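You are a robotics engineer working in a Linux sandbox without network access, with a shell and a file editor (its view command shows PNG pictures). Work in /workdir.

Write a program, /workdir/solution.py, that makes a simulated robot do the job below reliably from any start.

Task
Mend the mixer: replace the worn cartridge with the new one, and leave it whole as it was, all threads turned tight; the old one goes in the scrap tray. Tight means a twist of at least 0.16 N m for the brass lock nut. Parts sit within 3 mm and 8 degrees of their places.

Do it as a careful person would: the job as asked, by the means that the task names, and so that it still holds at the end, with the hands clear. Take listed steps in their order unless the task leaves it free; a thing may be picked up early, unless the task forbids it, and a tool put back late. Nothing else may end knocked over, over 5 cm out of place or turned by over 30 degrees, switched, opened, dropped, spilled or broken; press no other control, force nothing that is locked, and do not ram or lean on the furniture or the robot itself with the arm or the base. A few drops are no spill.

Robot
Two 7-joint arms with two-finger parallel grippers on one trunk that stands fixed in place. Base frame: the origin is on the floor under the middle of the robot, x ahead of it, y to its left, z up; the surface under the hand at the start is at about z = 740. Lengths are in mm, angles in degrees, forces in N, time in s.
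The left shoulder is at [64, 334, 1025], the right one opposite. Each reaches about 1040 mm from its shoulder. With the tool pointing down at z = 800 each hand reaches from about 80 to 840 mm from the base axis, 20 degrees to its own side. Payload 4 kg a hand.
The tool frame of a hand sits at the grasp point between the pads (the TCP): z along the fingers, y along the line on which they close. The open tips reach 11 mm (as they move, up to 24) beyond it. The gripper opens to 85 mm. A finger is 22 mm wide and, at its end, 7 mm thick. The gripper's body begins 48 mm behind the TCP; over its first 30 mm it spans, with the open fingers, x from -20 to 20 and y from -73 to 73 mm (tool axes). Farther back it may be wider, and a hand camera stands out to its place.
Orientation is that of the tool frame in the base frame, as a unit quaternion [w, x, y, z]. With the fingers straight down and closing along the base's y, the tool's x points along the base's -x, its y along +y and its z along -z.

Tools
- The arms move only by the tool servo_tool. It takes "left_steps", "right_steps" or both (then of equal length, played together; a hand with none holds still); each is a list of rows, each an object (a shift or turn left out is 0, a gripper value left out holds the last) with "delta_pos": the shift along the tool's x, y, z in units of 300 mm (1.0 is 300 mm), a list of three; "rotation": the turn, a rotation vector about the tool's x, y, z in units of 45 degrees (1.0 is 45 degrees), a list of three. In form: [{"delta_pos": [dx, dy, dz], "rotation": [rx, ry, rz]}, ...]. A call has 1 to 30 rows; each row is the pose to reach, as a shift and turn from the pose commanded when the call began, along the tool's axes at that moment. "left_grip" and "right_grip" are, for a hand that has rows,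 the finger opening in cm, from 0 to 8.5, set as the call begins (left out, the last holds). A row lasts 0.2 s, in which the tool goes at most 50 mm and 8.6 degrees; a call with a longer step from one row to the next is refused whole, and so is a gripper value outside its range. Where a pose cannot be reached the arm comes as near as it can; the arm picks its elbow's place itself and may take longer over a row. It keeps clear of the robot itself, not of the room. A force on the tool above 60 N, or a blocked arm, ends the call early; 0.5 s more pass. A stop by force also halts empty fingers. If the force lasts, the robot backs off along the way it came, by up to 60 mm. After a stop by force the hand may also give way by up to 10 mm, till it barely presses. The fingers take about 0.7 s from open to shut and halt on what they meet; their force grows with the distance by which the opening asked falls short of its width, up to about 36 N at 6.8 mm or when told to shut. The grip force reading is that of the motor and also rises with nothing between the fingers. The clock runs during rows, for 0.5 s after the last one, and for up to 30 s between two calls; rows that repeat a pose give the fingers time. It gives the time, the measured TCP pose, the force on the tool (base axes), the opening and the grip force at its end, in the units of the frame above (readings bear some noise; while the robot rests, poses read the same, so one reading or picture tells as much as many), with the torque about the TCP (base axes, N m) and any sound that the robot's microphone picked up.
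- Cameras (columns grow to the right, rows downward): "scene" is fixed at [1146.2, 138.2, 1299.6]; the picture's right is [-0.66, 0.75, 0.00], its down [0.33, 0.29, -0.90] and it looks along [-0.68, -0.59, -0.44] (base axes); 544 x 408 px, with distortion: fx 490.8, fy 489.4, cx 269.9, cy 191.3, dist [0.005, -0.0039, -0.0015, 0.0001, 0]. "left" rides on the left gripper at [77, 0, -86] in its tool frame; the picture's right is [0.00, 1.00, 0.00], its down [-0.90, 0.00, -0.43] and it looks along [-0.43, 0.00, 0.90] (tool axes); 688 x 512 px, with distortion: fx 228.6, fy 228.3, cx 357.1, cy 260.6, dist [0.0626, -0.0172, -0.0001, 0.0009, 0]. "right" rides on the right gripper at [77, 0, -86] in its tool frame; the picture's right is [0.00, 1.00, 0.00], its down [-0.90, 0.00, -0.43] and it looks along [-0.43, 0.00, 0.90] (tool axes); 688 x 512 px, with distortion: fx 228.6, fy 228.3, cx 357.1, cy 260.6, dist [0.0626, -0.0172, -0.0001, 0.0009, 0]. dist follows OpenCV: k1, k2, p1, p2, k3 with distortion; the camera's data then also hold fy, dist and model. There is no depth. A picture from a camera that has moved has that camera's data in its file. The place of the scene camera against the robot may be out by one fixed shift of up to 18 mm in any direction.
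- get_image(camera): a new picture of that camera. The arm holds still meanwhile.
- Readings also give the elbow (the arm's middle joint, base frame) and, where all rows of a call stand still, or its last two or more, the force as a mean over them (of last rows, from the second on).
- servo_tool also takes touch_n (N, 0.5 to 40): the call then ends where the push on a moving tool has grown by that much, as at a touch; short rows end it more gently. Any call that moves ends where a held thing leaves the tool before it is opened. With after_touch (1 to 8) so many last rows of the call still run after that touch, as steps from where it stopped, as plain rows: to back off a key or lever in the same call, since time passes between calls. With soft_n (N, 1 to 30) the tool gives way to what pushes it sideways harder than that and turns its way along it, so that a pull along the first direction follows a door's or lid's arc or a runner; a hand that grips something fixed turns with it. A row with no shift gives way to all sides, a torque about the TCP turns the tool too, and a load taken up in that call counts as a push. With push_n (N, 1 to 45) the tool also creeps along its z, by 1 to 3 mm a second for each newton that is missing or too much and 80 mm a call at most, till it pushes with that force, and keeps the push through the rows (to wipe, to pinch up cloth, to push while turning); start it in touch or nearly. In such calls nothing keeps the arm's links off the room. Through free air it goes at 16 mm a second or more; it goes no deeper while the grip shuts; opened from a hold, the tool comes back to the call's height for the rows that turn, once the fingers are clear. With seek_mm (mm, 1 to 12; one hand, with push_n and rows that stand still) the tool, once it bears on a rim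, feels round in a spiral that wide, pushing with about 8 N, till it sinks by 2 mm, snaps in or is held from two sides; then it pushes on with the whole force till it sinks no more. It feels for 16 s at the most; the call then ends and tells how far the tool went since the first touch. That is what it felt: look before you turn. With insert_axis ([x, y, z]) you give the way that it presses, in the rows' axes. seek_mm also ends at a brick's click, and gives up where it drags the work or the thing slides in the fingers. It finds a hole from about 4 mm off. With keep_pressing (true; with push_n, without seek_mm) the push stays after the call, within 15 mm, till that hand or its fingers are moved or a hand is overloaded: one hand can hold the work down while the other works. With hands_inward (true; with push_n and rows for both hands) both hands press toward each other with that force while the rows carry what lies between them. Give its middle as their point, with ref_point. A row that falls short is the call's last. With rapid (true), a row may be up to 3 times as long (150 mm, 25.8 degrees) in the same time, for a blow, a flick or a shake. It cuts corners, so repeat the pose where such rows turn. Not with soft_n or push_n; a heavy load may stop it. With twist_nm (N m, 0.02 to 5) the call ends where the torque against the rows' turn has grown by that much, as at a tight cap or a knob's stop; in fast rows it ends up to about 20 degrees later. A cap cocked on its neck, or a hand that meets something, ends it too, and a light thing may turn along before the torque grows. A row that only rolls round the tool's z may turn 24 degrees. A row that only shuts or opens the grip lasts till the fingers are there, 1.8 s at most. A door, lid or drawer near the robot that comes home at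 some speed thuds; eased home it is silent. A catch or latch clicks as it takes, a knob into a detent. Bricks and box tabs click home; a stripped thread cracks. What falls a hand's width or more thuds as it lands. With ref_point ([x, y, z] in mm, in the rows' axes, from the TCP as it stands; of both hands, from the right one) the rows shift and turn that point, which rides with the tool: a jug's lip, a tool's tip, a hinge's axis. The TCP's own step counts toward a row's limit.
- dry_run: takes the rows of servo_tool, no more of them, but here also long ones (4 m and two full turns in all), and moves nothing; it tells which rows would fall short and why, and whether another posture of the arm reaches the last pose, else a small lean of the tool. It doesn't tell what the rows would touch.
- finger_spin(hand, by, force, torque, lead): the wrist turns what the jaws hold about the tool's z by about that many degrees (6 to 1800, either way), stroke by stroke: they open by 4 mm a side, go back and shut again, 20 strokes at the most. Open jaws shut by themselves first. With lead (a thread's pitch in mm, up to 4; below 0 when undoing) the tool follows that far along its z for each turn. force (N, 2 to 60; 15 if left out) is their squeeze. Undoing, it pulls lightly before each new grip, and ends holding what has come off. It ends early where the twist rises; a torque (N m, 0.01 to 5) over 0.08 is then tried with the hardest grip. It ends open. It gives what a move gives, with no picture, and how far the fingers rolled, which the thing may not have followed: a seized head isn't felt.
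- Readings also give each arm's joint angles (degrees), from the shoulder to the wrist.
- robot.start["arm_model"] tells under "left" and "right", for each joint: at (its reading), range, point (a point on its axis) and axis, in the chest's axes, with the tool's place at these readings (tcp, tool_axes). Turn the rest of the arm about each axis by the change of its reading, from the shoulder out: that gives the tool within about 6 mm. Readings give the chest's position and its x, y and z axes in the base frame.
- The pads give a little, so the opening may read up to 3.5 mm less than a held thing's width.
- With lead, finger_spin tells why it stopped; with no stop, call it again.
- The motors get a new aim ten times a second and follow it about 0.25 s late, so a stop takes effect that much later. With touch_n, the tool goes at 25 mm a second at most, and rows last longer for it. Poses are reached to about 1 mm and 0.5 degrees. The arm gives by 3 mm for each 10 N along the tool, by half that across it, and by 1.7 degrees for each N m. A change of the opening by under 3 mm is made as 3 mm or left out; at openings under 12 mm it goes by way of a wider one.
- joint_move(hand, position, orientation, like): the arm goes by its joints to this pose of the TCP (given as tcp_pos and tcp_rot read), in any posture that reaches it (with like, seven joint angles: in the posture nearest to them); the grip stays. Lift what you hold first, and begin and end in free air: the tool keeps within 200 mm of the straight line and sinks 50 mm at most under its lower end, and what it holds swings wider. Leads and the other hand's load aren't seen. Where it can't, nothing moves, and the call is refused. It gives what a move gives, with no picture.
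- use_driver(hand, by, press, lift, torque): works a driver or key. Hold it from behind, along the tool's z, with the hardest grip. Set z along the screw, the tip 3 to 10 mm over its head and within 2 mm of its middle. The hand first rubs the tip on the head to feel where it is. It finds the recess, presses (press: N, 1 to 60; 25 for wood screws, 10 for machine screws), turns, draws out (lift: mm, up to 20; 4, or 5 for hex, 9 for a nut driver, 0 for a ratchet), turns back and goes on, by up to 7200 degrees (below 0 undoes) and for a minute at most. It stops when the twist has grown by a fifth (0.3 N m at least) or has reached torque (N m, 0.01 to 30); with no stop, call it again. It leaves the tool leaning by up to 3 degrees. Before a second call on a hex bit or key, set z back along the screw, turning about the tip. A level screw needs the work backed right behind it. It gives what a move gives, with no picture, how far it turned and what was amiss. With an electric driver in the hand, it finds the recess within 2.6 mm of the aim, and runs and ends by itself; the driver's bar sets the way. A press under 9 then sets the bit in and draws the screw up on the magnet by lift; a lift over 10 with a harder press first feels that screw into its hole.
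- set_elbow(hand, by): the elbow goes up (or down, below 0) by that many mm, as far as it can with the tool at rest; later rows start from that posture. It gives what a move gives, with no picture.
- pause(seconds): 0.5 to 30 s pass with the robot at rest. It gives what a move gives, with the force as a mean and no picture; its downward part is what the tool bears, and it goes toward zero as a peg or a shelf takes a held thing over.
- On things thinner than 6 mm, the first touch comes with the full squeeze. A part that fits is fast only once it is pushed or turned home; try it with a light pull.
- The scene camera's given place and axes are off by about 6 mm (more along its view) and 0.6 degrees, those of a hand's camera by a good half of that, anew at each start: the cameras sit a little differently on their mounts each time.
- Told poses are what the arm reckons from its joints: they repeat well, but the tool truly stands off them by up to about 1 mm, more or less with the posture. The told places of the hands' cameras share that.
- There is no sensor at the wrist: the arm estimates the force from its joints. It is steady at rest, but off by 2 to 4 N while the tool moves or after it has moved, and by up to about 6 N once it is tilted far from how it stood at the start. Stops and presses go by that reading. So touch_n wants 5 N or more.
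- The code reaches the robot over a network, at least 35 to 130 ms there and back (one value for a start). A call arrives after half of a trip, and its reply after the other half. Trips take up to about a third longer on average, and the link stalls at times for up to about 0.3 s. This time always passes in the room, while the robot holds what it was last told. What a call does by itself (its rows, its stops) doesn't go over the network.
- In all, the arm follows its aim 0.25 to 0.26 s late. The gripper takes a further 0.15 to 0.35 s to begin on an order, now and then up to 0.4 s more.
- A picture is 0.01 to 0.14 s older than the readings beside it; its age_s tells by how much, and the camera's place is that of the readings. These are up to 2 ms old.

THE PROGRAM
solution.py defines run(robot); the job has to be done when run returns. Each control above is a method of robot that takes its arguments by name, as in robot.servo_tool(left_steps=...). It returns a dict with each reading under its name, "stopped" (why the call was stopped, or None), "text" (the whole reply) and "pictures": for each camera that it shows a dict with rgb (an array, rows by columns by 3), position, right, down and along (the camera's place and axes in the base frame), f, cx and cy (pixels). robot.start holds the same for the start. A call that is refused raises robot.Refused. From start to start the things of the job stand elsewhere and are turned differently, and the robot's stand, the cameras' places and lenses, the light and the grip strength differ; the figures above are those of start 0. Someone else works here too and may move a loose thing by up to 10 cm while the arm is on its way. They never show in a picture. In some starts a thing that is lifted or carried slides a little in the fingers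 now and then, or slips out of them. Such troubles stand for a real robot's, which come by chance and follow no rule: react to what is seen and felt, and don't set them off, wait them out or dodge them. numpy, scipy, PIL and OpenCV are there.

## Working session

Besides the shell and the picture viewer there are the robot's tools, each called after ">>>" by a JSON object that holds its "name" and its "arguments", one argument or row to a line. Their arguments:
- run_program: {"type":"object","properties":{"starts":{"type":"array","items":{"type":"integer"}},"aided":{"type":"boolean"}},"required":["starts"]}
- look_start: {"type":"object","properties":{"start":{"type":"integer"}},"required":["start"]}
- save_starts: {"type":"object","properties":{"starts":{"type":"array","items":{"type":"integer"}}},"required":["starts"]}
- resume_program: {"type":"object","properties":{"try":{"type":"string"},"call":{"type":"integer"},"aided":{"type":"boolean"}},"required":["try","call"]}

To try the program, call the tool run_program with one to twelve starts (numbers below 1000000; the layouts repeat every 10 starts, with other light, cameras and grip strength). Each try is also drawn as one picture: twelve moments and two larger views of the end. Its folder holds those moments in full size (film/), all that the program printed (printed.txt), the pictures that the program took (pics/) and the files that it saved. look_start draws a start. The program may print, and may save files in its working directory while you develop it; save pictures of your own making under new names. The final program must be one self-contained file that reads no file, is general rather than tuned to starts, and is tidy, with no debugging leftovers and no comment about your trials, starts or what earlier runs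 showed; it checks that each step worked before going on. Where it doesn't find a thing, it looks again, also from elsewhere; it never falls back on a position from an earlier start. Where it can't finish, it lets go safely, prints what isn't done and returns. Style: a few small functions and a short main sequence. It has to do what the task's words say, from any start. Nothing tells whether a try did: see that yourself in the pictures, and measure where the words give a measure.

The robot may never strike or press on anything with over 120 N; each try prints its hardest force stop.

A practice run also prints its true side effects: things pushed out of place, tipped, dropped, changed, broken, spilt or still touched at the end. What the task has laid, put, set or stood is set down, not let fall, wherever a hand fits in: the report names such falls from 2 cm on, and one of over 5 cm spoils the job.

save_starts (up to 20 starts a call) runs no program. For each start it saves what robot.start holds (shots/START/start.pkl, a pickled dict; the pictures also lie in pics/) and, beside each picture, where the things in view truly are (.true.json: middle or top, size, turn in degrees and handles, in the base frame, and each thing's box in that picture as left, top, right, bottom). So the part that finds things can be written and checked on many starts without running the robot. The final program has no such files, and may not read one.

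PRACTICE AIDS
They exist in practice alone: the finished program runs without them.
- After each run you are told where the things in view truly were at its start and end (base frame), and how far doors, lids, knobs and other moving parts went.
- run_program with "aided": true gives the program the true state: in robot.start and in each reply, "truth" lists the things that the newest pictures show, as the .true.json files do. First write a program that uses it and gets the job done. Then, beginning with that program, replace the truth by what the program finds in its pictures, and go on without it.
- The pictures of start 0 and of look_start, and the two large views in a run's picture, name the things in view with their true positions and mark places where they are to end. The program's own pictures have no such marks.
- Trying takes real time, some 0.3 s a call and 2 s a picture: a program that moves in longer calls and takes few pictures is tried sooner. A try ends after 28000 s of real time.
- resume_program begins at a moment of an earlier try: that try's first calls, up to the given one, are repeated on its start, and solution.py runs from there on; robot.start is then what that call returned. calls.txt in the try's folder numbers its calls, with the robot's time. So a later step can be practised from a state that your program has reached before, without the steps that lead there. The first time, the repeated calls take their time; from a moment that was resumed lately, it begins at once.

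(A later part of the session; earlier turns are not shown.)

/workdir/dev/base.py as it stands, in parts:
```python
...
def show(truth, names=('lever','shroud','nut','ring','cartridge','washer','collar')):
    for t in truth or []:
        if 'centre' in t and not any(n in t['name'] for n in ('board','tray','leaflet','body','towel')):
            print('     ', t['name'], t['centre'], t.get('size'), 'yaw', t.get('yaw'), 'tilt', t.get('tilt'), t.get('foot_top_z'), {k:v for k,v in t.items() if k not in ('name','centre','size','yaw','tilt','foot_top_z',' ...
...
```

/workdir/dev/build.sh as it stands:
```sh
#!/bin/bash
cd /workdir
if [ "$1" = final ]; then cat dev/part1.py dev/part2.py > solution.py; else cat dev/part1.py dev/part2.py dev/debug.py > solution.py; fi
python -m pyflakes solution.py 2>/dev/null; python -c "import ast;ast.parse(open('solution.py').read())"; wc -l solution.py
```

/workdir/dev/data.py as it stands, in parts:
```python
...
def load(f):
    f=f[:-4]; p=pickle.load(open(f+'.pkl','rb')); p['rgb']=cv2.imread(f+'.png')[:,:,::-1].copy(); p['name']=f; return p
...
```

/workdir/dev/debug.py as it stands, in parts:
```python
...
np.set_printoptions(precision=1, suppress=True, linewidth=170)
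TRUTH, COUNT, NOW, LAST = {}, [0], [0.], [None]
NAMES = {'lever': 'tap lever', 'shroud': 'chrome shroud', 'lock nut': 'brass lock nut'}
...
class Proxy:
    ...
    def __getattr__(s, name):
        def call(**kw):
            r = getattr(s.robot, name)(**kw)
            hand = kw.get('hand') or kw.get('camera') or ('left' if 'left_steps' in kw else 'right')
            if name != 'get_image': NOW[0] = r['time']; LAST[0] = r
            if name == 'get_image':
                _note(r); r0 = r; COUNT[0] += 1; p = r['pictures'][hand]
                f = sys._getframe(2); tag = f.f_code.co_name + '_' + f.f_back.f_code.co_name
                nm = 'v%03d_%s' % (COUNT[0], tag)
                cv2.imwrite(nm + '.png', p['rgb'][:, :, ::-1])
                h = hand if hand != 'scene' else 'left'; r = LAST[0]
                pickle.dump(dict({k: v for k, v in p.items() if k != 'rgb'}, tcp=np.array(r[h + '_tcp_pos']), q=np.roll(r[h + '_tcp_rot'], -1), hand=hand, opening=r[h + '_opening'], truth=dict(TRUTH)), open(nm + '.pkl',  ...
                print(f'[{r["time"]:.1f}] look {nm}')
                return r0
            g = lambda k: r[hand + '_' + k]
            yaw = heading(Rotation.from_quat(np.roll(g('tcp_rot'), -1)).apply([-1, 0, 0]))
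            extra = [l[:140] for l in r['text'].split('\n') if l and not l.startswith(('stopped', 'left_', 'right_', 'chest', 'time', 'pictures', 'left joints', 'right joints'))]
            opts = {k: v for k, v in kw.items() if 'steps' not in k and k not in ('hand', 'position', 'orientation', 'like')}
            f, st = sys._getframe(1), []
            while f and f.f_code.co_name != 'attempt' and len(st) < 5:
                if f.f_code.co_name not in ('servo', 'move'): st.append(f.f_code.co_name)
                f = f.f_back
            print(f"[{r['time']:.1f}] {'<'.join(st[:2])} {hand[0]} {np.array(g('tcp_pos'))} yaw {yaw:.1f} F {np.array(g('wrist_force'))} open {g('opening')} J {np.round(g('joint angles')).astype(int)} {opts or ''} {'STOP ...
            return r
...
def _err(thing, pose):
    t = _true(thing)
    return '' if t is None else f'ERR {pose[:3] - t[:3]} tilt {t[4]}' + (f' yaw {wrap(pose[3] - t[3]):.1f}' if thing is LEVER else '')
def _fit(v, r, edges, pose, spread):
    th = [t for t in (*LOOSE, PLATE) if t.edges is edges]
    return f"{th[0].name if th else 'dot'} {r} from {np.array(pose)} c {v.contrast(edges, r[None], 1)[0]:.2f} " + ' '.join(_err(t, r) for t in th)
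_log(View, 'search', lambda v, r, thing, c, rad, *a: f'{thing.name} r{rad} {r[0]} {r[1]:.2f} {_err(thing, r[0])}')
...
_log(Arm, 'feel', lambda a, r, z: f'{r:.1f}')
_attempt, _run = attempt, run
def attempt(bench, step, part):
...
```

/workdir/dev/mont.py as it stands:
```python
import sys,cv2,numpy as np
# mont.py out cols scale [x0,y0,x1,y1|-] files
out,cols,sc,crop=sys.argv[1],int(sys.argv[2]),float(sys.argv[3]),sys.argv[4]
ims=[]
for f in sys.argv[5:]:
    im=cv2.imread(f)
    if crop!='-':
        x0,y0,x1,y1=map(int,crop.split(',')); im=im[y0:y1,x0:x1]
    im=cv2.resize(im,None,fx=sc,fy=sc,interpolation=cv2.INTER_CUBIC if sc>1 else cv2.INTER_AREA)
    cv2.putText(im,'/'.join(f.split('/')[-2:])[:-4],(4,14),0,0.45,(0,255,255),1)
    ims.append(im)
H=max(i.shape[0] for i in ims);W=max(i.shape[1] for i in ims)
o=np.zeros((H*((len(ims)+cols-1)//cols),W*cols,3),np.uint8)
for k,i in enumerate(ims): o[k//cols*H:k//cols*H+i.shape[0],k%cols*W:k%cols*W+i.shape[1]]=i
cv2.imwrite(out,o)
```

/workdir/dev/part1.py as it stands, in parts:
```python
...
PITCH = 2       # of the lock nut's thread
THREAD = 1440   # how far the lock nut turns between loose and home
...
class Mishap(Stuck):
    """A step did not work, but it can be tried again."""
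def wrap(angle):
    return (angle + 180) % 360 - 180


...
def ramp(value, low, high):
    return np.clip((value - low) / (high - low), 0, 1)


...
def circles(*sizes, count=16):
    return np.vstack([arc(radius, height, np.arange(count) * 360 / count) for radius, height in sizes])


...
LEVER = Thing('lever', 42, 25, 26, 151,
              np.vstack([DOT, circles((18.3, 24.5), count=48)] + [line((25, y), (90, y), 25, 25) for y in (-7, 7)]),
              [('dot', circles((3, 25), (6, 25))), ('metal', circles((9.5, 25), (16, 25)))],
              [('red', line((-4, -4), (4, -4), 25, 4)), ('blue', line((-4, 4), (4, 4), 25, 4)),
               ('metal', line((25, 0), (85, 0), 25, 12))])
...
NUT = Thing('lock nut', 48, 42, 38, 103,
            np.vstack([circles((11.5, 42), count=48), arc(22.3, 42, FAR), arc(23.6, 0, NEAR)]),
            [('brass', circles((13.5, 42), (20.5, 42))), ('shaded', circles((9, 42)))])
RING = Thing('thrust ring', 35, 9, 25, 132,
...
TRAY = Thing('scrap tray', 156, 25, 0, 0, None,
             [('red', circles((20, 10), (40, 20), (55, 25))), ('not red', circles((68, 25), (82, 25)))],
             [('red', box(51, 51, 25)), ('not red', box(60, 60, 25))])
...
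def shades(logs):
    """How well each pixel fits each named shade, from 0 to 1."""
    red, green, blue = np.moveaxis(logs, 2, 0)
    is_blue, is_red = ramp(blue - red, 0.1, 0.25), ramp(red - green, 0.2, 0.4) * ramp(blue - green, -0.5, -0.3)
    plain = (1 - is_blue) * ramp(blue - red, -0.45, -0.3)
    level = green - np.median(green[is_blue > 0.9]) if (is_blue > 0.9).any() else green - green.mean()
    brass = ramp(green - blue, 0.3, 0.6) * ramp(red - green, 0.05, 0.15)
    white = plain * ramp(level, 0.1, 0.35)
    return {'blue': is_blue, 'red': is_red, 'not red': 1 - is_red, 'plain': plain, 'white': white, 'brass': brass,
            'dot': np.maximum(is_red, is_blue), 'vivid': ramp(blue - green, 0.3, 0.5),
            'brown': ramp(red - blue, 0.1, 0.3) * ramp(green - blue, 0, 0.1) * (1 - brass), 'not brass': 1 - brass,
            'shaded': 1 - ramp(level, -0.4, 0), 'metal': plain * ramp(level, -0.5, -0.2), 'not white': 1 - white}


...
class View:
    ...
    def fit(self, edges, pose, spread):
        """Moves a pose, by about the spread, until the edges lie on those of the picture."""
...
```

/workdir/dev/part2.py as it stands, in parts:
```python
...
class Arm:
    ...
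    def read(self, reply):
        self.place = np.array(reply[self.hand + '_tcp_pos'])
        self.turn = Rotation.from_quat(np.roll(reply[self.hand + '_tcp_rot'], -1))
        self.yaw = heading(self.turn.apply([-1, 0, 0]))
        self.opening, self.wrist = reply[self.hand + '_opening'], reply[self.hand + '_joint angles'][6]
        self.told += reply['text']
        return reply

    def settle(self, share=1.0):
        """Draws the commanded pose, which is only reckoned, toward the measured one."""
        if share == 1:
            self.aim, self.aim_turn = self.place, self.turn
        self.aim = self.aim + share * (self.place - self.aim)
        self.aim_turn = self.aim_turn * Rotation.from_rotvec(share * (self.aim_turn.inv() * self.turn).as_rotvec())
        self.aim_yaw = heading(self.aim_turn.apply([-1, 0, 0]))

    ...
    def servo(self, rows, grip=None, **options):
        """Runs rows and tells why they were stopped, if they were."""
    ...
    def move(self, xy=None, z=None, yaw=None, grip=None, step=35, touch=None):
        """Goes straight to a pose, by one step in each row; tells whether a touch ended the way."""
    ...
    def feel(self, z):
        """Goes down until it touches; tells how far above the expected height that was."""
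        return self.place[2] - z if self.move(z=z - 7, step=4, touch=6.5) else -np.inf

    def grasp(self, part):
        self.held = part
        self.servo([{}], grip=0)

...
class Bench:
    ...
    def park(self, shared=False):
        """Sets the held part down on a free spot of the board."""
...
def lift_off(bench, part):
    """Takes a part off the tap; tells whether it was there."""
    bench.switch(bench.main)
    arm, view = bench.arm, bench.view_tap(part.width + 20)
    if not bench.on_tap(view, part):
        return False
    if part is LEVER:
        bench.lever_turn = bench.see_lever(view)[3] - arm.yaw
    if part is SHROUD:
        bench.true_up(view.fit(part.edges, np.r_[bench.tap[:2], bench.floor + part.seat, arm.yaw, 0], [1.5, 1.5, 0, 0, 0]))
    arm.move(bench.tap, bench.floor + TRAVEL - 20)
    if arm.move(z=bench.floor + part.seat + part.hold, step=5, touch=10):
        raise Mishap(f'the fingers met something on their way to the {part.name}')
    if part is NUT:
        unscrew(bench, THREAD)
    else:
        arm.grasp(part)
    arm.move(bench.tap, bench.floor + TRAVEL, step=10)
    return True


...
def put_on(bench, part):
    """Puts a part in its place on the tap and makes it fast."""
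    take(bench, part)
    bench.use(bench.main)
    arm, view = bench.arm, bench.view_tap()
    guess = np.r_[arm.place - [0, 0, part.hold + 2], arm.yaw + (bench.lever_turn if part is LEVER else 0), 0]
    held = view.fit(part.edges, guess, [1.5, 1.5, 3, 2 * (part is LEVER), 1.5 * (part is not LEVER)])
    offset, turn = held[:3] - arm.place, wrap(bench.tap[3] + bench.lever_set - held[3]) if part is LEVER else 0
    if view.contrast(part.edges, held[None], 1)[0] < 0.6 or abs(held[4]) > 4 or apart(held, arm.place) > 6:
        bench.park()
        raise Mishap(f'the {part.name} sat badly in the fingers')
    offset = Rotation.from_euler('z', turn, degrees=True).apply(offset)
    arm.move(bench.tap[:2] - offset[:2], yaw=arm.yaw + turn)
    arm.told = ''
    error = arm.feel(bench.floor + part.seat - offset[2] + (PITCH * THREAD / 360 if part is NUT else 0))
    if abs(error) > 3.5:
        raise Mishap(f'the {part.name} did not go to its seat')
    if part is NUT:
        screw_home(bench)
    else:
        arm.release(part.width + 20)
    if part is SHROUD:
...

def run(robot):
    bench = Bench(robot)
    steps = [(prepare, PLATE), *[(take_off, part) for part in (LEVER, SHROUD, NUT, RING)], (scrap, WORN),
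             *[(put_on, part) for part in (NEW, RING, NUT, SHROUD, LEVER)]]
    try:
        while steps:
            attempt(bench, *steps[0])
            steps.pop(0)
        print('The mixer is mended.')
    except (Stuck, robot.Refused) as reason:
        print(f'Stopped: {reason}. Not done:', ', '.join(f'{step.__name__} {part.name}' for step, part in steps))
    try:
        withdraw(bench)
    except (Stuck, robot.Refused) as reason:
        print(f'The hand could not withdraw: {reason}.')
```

```bash
cd /workdir; cat > dev/ed.py <<'EOF'
class Ed:
    def __init__(s,p): s.p='/workdir/dev/'+p; s.s=open(s.p).read()
    def __call__(s,a,b):
        assert s.s.count(a)==1,(s.s.count(a),a); s.s=s.s.replace(a,b); open(s.p,'w').write(s.s)
    def between(s,a,b,new):
        assert s.s.count(a)==1,(s.s.count(a),a); i=s.s.index(a); j=s.s.index(b,i+1); s.s=s.s[:i]+new+s.s[j:]; open(s.p,'w').write(s.s)
EOF
cd dev; python - <<'EOF'
from ed import Ed
e=Ed('part1.py')
e("""[('brass', circles((13.5, 42), (20.5, 42))),""","""[('brass or glare', circles((13.5, 42), (20.5, 42))),""")
e("""            'shaded':""","""            'brass or glare': np.maximum(brass, ramp(green, 5.35, 5.5) * (1 - is_blue)),
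            'shaded':""")
e=Ed('part2.py')
e.between("    guess = np.r_[arm.place - [0, 0, part.hold + 2]","    if part is NUT:\n        screw_home","""    guess = np.r_[arm.place - [0, 0, part.hold + 2], arm.yaw + (bench.lever_turn if part is LEVER else 0), 0]
    held = view.fit(part.edges, guess, [0, 0, 4, 2 * (part is LEVER), 0])
    seat = bench.floor + part.seat + (PITCH * THREAD / 360 if part is NUT else 0) + arm.place[2] - held[2]
    arm.move(bench.tap + OFF, yaw=arm.yaw + (wrap(bench.tap[3] + bench.lever_set - held[3]) if part is LEVER else 0))
    arm.told = ''
    if not arm.insert(seat):
        bench.park()
        raise Mishap(f'the {part.name} did not go to its seat')
""")
e("""    def grasp(self, part):""","""    def insert(self, z):
        \"\"\"Lowers the held part to a height, feeling for the way in if it meets a rim; tells whether it got there.\"\"\"
        if self.feel(z) > 3.5:
            self.servo([{}] * 5, push_n=10, seek_mm=5)
            self.settle()
        return abs(self.place[2] - z) <= 3.5

    def grasp(self, part):""")
e=Ed('debug.py')
e.between("_attempt, _run = attempt, run","def run(robot)","""_attempt, _run, STEP = attempt, run, [0]
RESUME, OFF = None, np.zeros(5)
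def attempt(bench, step, part):
    STEP[0] += 1
    if RESUME:
        k = int(RESUME[-6:-4])
        if STEP[0] < k: return
        if STEP[0] == k:
            b, arms, which, truth = pickle.load(open('/workdir/runs/' + RESUME, 'rb'))
            vars(bench).update(b); bench.arm, bench.main = [bench.arms[i] for i in which]; TRUTH.update(truth)
            for a, m in zip(bench.arms, arms): a.mount = m
    pickle.dump(({k: v for k, v in vars(bench).items() if k not in ('robot', 'arms', 'arm', 'main')}, [a.mount for a in bench.arms],
                 [bench.arms.index(a) for a in (bench.arm, bench.main)], TRUTH), open('state%02d.pkl' % STEP[0], 'wb'))
    print(f'=== [{NOW[0]:.0f}] step {STEP[0]} after call {CALLS[0]}:', step.__name__, part.name); return _attempt(bench, step, part)
""")
e("TRUTH, COUNT, NOW, LAST = {}, [0], [0.], [None]","TRUTH, COUNT, NOW, LAST, CALLS = {}, [0], [0.], [None], [0]")
e("""            r = getattr(s.robot, name)(**kw)
""","""            CALLS[0] += 1; r = getattr(s.robot, name)(**kw)
""")
e("""{'STOP ' + r['stopped'][:100] if r['stopped'] else ''}""","""{'STOP ' + r['stopped'].replace('stopped in ', '').replace('the force on the tool changed by as much as was asked; the commanded', 'TOUCH|').split('|')[0][:260] if r['stopped'] else ''}""")
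e("RESUME, OFF = None, np.zeros(5)","RESUME, OFF = None, np.array([2.2, 2.2, 0, 0, 0])")
e("""' '.join(_err(t, r) for t in th)""","""min([_err(t, r) for t in th] or [''], key=len)""")
EOF
cat > show.sh <<'EOF'
#!/bin/bash
# show.sh run [from-pattern] : compact log
f=$(ls -d /workdir/runs/$1*/printed.txt); sed -n "/${2:-.}/,\$p" $f | sed 's/ J \[[^]]*\]//' | grep -v -E "${3:-travel<|rise<|search tap|fit tap|release<|^$}" | cut -c1-${4:-260}
EOF
chmod +x show.sh; ./build.sh
```

```text
909 solution.py
```

>>> {"name": "run_program", "arguments": {
  "starts": [3],
  "aided": true
}}

```text
start 3: the program ran to its end; ended at 575 s after 253 calls; force stops 0; side effects: none; picture: runs/019_start3/film.png
truly, at the start (base frame, mm): new cartridge middle [576.0, -145.0, 796.0], turned 130.0 degrees; tap lever middle [571.0, 68.0, 913.0], turned -90.0 degrees; chrome shroud middle [571.0, 30.0, 877.0], turned -90.0 degrees; scrap tray top [546.0, -270.0, 755.0], turned 90.0 degrees; mixer tap body middle [571.0, 67.0, 809.0], turned -90.0 degrees; blue work board middle [526.0, 60.0, 745.0], turned -90.0 degrees; scrap tray middle [546.0, -270.0, 763.0], turned -90.0 degrees
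truly, at the end (base frame, mm): new cartridge middle [572.0, 31.0, 872.0], turned 135.0 degrees; tap lever middle [573.0, 70.0, 913.0], turned -92.0 degrees; chrome shroud middle [572.0, 31.0, 877.0], turned -90.0 degrees; worn cartridge middle [549.0, -272.0, 800.0], turned -90.0 degrees; scrap tray top [547.0, -270.0, 755.0], turned 90.0 degrees; scrap tray middle [547.0, -270.0, 763.0], turned -90.0 degrees
.5 F [0.3 1.1 1.1] open 41.9 J [  47   50   35   46  -26   90 -112]   
        TRUE tap lever [572.0, 68.0, 964.0] yaw -89.0 tilt 0 [952.0, 977.0]
[551.2] look v036_view_tap_put_on
      . search tap r150 [576.1  25.5 750.5  90.    0. ] 0.85  (1.3s)
      . fit tap [574.4  29.9 750.5  90.2   0. ] from [574.3  29.8 750.5  90.3   0. ] c 0.40  
      . fit tap [574.4  29.9 750.5  90.2   0. ] from [576.1  25.5 750.5  90.    0. ] c 0.40  
      . fit lever [573.1  29.5 950.8  91.2   0. ] from [573.1  29.5 949.2  90.4   0. ] c 0.85 ERR [ 0.4 -0.5 -1.2] tilt 0.0 yaw 0.2 
[554.3] put_on r [575.1  32.6 976.8] yaw 89.1 F [0.6 0.1 0.3] open 41.9 J [  47   51   36   45  -27   90 -114]   
[557.2] feel<new r [575.3  32.9 943.5] yaw 89.2 F [-0.2  1.1  1.9] open 41.9 J [  49   52   37   51  -28   85 -112] {'touch_n': 6.5} STOP row 12 (right hand): TOUCH 
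      . feel 15.6 
[564.3] insert<put_on r [572.5  30.8 927.1] yaw 88.9 F [-1.   0.5  2.7] open 41.9 J [  49   52   36   54  -28   82 -111] {'push_n': 10, 'seek_mm': 5} STOP row 5 (right hand): it sank and bears again, or is held from two sides; the commanded pose is now the measured one ['the right tool went since the first touch: [-3.1, -2.1, -16.1]']
[565.5] release<put_on r [573.2  31.  927.4] yaw 88.9 F [-0.5  0.8  1.8] open 62.0 J [  49   52   36   53  -28   82 -111] {'right_grip': 6.2}  
[566.9] put_on r [573.2  30.6 977.5] yaw 88.9 F [0.5 0.4 1.3] open 62.0 J [  48   50   37   47  -27   90 -113]   
[567.8] travel<view_tap r [573.1  30.7 977.5] yaw 89.9 F [0.4 1.3 1.5] open 85.2 J [  48   50   36   47  -27   89 -112] {'right_grip': 8.5}  
        TRUE tap lever [573.0, 70.0, 913.0] yaw -92.0 tilt 3 [897.0, 928.0]
[567.8] look v037_view_tap_put_on
      . search tap r150 [576.2  33.4 750.5  90.    0. ] 0.85  (1.1s)
      . fit tap [574.4  29.9 750.5  90.    0. ] from [574.4  29.9 750.5  90.2   0. ] c 0.42  
      . fit tap [574.3  29.9 750.5  90.    0. ] from [576.2  33.4 750.5  90.    0. ] c 0.42  
      . search lever r4 [572.8  30.  901.5  90.    0. ] 1.00 ERR [ 1.1 -2.   4.5] tilt 3.0 yaw 2.0 
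      . on_tap lever True 1.00 
      . search lever r30 [572.8  30.  901.5  90.    0. ] 1.00 ERR [ 1.1 -2.   4.5] tilt 3.0 yaw 2.0 
      . fit lever [572.4  31.2 901.5  87.6   0. ] from [572.8  30.  901.5  90.    0. ] c 0.71 ERR [ 0.7 -0.8  4.5] tilt 3.0 yaw -0.4 
The mixer is mended.
[575.3] rest<switch r [ 337.9 -456.2 1108.9] yaw -99.8 F [-0.9  1.5  1.1] open 85.2 J [  8  -2  32  97   1  85 104] {'right_grip': 8.5}
```

```bash
cd /workdir; grep calibrate.mount runs/019*/printed.txt; dev/show.sh 019 "step 7 " "travel<|rise<|search tap|fit tap|release<|look v|grasp<|pick<|search"
```

```text
      . calibrate mount [ -8. -22. -86.  -0.   1.  -2.]/10 tap [571.7  29.6 750.5  87.    0. ] floor 750.5 (4.7s)
=== [247] step 7 after call 119: put_on new cartridge
      . fit new cartridge [ 577.1 -144.8  750.5   92.6    0. ] from [ 577.  -145.7  750.5   92.6    0. ] c 0.63 ERR [ 1.1  0.2 -0.5] tilt 0.0 
        TRUE new cartridge [571.0, 31.0, 957.0] yaw 130.0 tilt 1 [911.0, 1003.0]
      . fit new cartridge [571.5  30.4 910.4  90.2   0. ] from [571.5  30.4 908.4  90.2   0. ] c 0.86 ERR [ 0.5 -0.6 -0.6] tilt 1.0 
[266.2] put_on r [573.8  32.1 977.2] yaw 90.0 F [ 0.3 -0.1 -0.1] open 34.7   
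[269.5] feel<new r [574.1  32.3 933. ] yaw 90.0 F [0.  0.6 2. ] open 34.7 {'touch_n': 6.5} STOP row 14 (right hand): TOUCH 
      . feel 39.5 
[278.1] insert<put_on r [572.1  29.5 892.7] yaw 90.3 F [0.1 1.2 1.5] open 34.7 {'push_n': 10, 'seek_mm': 5} STOP row 5 (right hand): it sank and bears again, or is held from two sides; the commanded pose is now the measured one ['the right tool went since the 
[280.8] put_on r [572.2  29.3 977.9] yaw 90.3 F [0.9 0.1 2.1] open 55.5   
        TRUE new cartridge [571.0, 31.0, 872.0] yaw 130.0 tilt 0 [827.0, 918.0]
      . on_tap new cartridge True 0.90 
=== [282] step 8 after call 137: put_on thrust ring
      . fit thrust ring [462.  179.2 750.5  91.1   0. ] from [462.3 179.3 750.5  91.1   0. ] c 1.03 ERR [ 1.  -1.8 -0.5] tilt 0.0 
        TRUE thrust ring [571.0, 31.0, 958.0] yaw -91.0 tilt 0 [953.0, 962.0]
      . fit thrust ring [572.   29.8 952.3  90.2   0. ] from [572.   29.8 950.3  90.2   0. ] c 0.83 ERR [ 1.  -1.2 -0.7] tilt 0.0 
[299.7] put_on r [573.6  31.  976.9] yaw 90.2 F [-0.2  0.1  0.4] open 34.7   
[303.7] feel<new r [574.1  31.3 922.9] yaw 90.2 F [ 0.  -0.2  1.6] open 34.7 {'touch_n': 6.5} STOP row 17 (right hand): TOUCH 
      . feel 15.4 
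[312.4] insert<put_on r [572.4  27.7 906.6] yaw 90.0 F [-0.6  1.2  2.7] open 34.7 {'push_n': 10, 'seek_mm': 5} STOP row 5 (right hand): it sank and bears again, or is held from two sides; the commanded pose is now the measured one ['the right tool went since t
[314.9] put_on r [572.7  28.1 977.8] yaw 90.0 F [-0.9  0.4  1.7] open 54.9   
        TRUE thrust ring [572.0, 30.0, 887.0] yaw -90.0 tilt 0 [883.0, 892.0]
      . on_tap thrust ring True 0.54 
=== [316] step 9 after call 153: put_on lock nut
      . fit lock nut [ 462.6 -129.6  750.5   91.1    0. ] from [ 462.2 -130.5  750.5   91.1    0. ] c 0.97 ERR [ 0.6 -0.6 -0.5] tilt 0.0 
        TRUE brass lock nut [572.0, 31.0, 961.0] yaw -144.0 tilt 0 [940.0, 982.0]
      . fit lock nut [572.6  29.6 939.5  89.8   0. ] from [572.6  29.6 937.9  89.8   0. ] c 0.79 ERR [ 0.6 -1.4 -0.5] tilt 0.0 
[335.1] put_on r [574.9  32.1 978. ] yaw 89.8 F [-0.5  0.3 -0.9] open 46.8   
[340.1] feel<new r [574.9  31.6 905.1] yaw 89.8 F [-0.3  0.7  0.3] open 46.8 {'touch_n': 6.5} STOP row 22 (right hand): TOUCH 
      . feel 5.2 
[348.6] insert<put_on r [571.8  29.  899.8] yaw 89.5 F [-1.1  0.4  2.1] open 46.8 {'push_n': 10, 'seek_mm': 5} STOP row 5 (right hand): it sank and bears again, or is held from two sides; the commanded pose is now the measured one ['the right tool went since t
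[349.6] roll<screw_home r [571.6  29.1 899.7] yaw 67.3 F [-0.2  1.5  1.4] open 46.8 {'twist_nm': 0.5}  
[351.7] restart_stroke<screw_home r [572.5  30.3 899.7] yaw 67.3 F [-1.1  1.5  1.1] open 58.3   
[357.0] roll<restart_stroke r [572.6  30.4 900.1] yaw 3.6 F [-0.6 -0.4  0.3] open 58.3   
[363.7] roll<screw_home r [572.   30.2 897.8] yaw 67.2 F [-0.8  0.   1.7] open 46.8 {'twist_nm': 0.5}  
[370.0] roll<restart_stroke r [573.1  29.8 898.4] yaw 3.4 F [0.1 0.3 1.7] open 58.3   
[376.7] roll<screw_home r [572.2  30.4 896.3] yaw 67.4 F [-1.3  0.1  1.8] open 47.1 {'twist_nm': 0.5}  
[383.0] roll<restart_stroke r [572.9  29.9 897. ] yaw 3.7 F [-0.2  0.6  2. ] open 57.7   
[391.8] roll<screw_home r [572.2  30.6 894.7] yaw 67.4 F [-0.4  1.8  1.3] open 47.7 {'twist_nm': 0.5}  
[398.0] roll<restart_stroke r [571.9  29.8 894.6] yaw 3.4 F [-0.8  0.2  0.9] open 58.0   
[404.8] roll<screw_home r [572.1  30.2 892.7] yaw 67.2 F [-1.6 -1.   1.4] open 47.7 {'twist_nm': 0.5}  
[411.0] roll<restart_stroke r [572.2  30.  893.5] yaw 3.7 F [ 0.7 -0.3  2.3] open 58.0   
[415.0] roll<screw_home r [571.8  29.5 892.6] yaw -80.7 F [-1.5 -1.6  1.6] open 47.7 {'twist_nm': 0.5}  
[432.7] screw_home<put_on r [572.7  29.8 892.3] yaw 179.1 F [-0.8  0.2  1.9] open 71.3 {'by': 900, 'lead': 2, 'force': 20, 'torque': 0.3} STOP the twist at the wrist rose to the torque asked for ['fingers rolled: 143.0', 'strokes: 3']
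[444.7] screw_home<put_on r [572.2  29.9 892.4] yaw 179.0 F [0.5 1.1 1.1] open 70.4 {'by': 900, 'lead': 2, 'force': 20, 'torque': 0.3} STOP the twist at the wrist rose to the torque asked for ['fingers rolled: 0.0', 'strokes: 2']
[446.3] put_on r [572.8  29.6 978.3] yaw 179.0 F [0.1 0.6 0.9] open 70.4   
        TRUE brass lock nut [571.0, 31.0, 875.0] yaw -147.0 tilt 0 [854.0, 896.0]
      . on_tap lock nut True 0.97 
=== [449] step 10 after call 193: put_on shroud
      . fit shroud [443.5 -51.6 750.5  76.1   0. ] from [442.8 -51.8 750.5  76.1   0. ] c 0.88 ERR [ 0.5 -0.6 -0.5] tilt 0.0 
        TRUE chrome shroud [572.0, 31.0, 962.0] yaw -90.0 tilt 0 [938.0, 986.0]
      . fit shroud [572.7  30.5 936.9  90.2   0. ] from [572.7  30.5 936.3  90.2   0. ] c 0.75 ERR [ 0.7 -0.5 -1.1] tilt 0.0 
[468.2] put_on r [574.7  31.6 977. ] yaw 90.2 F [-0.7  1.6  1.6] open 52.7   
[471.4] feel<new r [575.   31.9 936.3] yaw 90.2 F [-0.8  0.7  2.3] open 52.7 {'touch_n': 6.5} STOP row 13 (right hand): TOUCH 
      . feel 42.4 
[481.0] insert<put_on r [571.8  30.5 893.9] yaw 90.6 F [0.5 1.1 2.6] open 52.7 {'push_n': 10, 'seek_mm': 5} STOP row 5 (right hand): it sank and bears again, or is held from two sides; the commanded pose is now the measured one ['the right tool went since the 
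[483.9] press_shroud<put_on r [572.9  29.6 954. ] yaw 90.6 F [-0.3  0.1  1.8] open 72.8   
[485.4] press_shroud<put_on r [572.9  30.1 953.8] yaw 90.6 F [-0.3  0.8  0.8] open 28.5 {'right_grip': 2.8}  
[486.4] press_shroud<put_on r [572.8  30.1 933. ] yaw 90.6 F [-0.6 -0.6  1.4] open 28.5   
[488.0] feel<new r [573.   29.5 925.8] yaw 90.6 F [-0.7 -0.3  2.7] open 28.5 {'touch_n': 6.5} STOP row 5 (right hand): TOUCH 
      . feel 1.3 
[490.5] press_shroud<put_on r [572.7  29.  924.5] yaw 90.8 F [-9.4 -4.8 31.5] open 26.4 {'push_n': 32}  ['heard: snap']
[491.9] put_on r [573.5  29.5 955.7] yaw 90.8 F [-1.9  1.1  1.2] open 27.9   
Trying again: the right hand did not get where it was sent.
[493.2] release r [573.4  29.6 955.4] yaw 90.8 F [-1.9  1.1  1.2] open 72.8 {'right_grip': 7.3}  
[494.6]  r [573.8  30.3 977.4] yaw 90.8 F [-0.3  0.4  0.1] open 72.8   
        TRUE chrome shroud [572.0, 31.0, 877.0] yaw -89.0 tilt 0 [853.0, 901.0]
      . on_tap shroud True 0.93 
      . fit shroud [572.6  30.  852.5  89.8   0. ] from [572.2  30.1 852.5  89.8   0. ] c 0.75 ERR [ 0.6 -1.  -0.5] tilt 0.0 
      . true_up tap [572.6  30.  750.5  90.2   0. ] offset [0.1 1.5] 
[498.1] lift_off<take r [572.3  30.3 957.1] yaw 89.8 F [-1.1  1.   1.4] open 72.8   
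[501.5] lift_off<take r [573.2  30.  892.3] yaw 89.8 F [-0.4  0.4  1. ] open 72.8 {'touch_n': 10}  
[505.9] lift_off<take r [572.5  29.5 977.5] yaw 89.9 F [0.4 0.4 0.2] open 52.7   ['heard: pop']
        TRUE chrome shroud [572.0, 30.0, 962.0] yaw -89.0 tilt 0 [938.0, 986.0]
      . fit shroud [572.5  29.5 937.   89.9   0. ] from [572.5  29.5 935.5  89.9   0. ] c 0.76 ERR [ 0.5 -0.5 -1. ] tilt 0.0 
[508.9] put_on r [575.1  32.4 977.5] yaw 89.9 F [-0.1  0.6  0.6] open 52.7   
[512.1] feel<new r [575.6  32.2 935.8] yaw 90.0 F [-0.3  1.5  1.5] open 52.7 {'touch_n': 6.5} STOP row 13 (right hand): TOUCH 
      . feel 42.8 
[521.3] insert<put_on r [571.9  30.4 893.6] yaw 90.0 F [0.2 0.9 2.3] open 52.7 {'push_n': 10, 'seek_mm': 5} STOP row 5 (right hand): it sank and bears again, or is held from two sides; the commanded pose is now the measured one ['the right tool went since the 
[524.2] press_shroud<put_on r [573.2  30.1 954.1] yaw 89.8 F [1.6 0.2 1.6] open 72.8   
[525.7] press_shroud<put_on r [573.2  30.  954.1] yaw 89.8 F [0.6 0.4 0.9] open 28.5 {'right_grip': 2.8}  
[526.6] press_shroud<put_on r [572.7  29.7 932.6] yaw 89.8 F [0.4 0.3 0.3] open 28.5   
[527.9] feel<new r [573.4  29.6 925.9] yaw 89.9 F [-0.2  0.   2.6] open 28.5 {'touch_n': 6.5} STOP row 4 (right hand): TOUCH 
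      . feel 1.4 
[531.2] press_shroud<put_on r [574.6  30.  924.3] yaw 90.0 F [-5.2 -3.9 30.6] open 28.5 {'push_n': 32}  ['heard: snap']
[532.3] put_on r [573.3  30.  955.4] yaw 90.2 F [0.6 0.3 1.7] open 27.3  STOP row 4 (right hand): the held thing left the tool; the commanded pose is now the measured one 
[533.2] put_on r [574.9  29.7 977.7] yaw 89.9 F [0.9 0.4 2. ] open 27.3   
        TRUE chrome shroud [572.0, 31.0, 877.0] yaw -90.0 tilt 0 [853.0, 901.0]
      . on_tap shroud True 0.94 
=== [535] step 11 after call 235: put_on lever
      . fit lever [443.7  29.3 750.5  90.9   0. ] from [443.2  28.9 750.5  87.    0. ] c 0.94 ERR [ 1.  -0.7 -0.5] tilt 0.0 yaw -0.1 
        TRUE tap lever [572.0, 68.0, 964.0] yaw -89.0 tilt 0 [952.0, 977.0]
      . fit lever [573.1  29.5 950.8  91.2   0. ] from [573.1  29.5 949.2  90.4   0. ] c 0.85 ERR [ 0.4 -0.5 -1.2] tilt 0.0 yaw 0.2 
[554.3] put_on r [575.1  32.6 976.8] yaw 89.1 F [0.6 0.1 0.3] open 41.9   
[557.2] feel<new r [575.3  32.9 943.5] yaw 89.2 F [-0.2  1.1  1.9] open 41.9 {'touch_n': 6.5} STOP row 12 (right hand): TOUCH 
      . feel 15.6 
[564.3] insert<put_on r [572.5  30.8 927.1] yaw 88.9 F [-1.   0.5  2.7] open 41.9 {'push_n': 10, 'seek_mm': 5} STOP row 5 (right hand): it sank and bears again, or is held from two sides; the commanded pose is now the measured one ['the right tool went since t
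[566.9] put_on r [573.2  30.6 977.5] yaw 88.9 F [0.5 0.4 1.3] open 62.0   
        TRUE tap lever [573.0, 70.0, 913.0] yaw -92.0 tilt 3 [897.0, 928.0]
      . on_tap lever True 1.00 
      . fit lever [572.4  31.2 901.5  87.6   0. ] from [572.8  30.  901.5  90.    0. ] c 0.71 ERR [ 0.7 -0.8  4.5] tilt 3.0 yaw -0.4 
The mixer is mended.
[575.3] rest<switch r [ 337.9 -456.2 1108.9] yaw -99.8 F [-0.9  1.5  1.1] open 85.2 {'right_grip': 8.5}  
```

View /workdir/runs/019_start3/film.png

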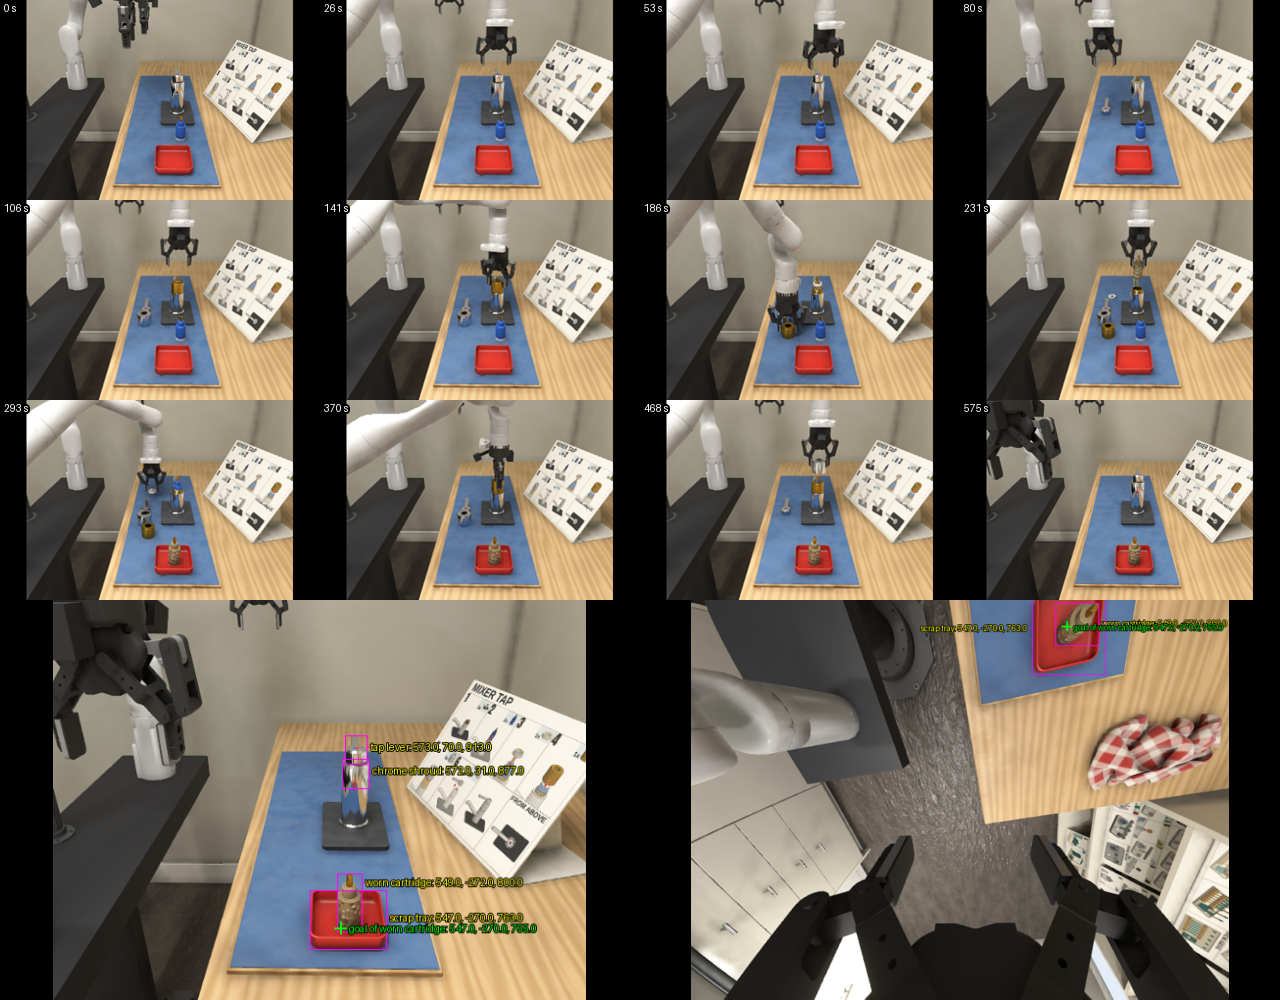

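```bash
cd /workdir/dev; python - <<'EOF'
from ed import Ed
e=Ed('part2.py')
e("bench.tap + OFF","bench.tap")
e("""        arm.servo([{}] * 10, push_n=force)
        arm.settle()
""","""        arm.press(force)
""")
e("""    def grasp(self, part):""","""    def press(self, force):
        self.servo([{}] * 10, push_n=force)
        self.servo([{'delta_pos': [0, 0, -45 / 300]}] * 2)
        self.settle()

    def grasp(self, part):""")
e("""        def allowed(poses):
            away = [np.linalg.norm(poses[:, :2] - place[:2], axis=1) > 35 for place in (self.tap, *shunned)]
""","""        others = [place for name, place in self.places.items() if name != thing.name and TRAY.name not in (name, thing.name)]

        def allowed(poses):
            away = [np.linalg.norm(poses[:, :2] - place[:2], axis=1) > 30 for place in (self.tap, *others, *shunned)]
""")
e=Ed('debug.py')
e("RESUME, OFF = None, np.array([2.2, 2.2, 0, 0, 0])","RESUME = None")
EOF
./build.sh; cd ..; python dev/mont.py /tmp/m.png 1 2.2 0,0,688,512 runs/019_start3/v001*.png
```

```text
915 solution.py
```

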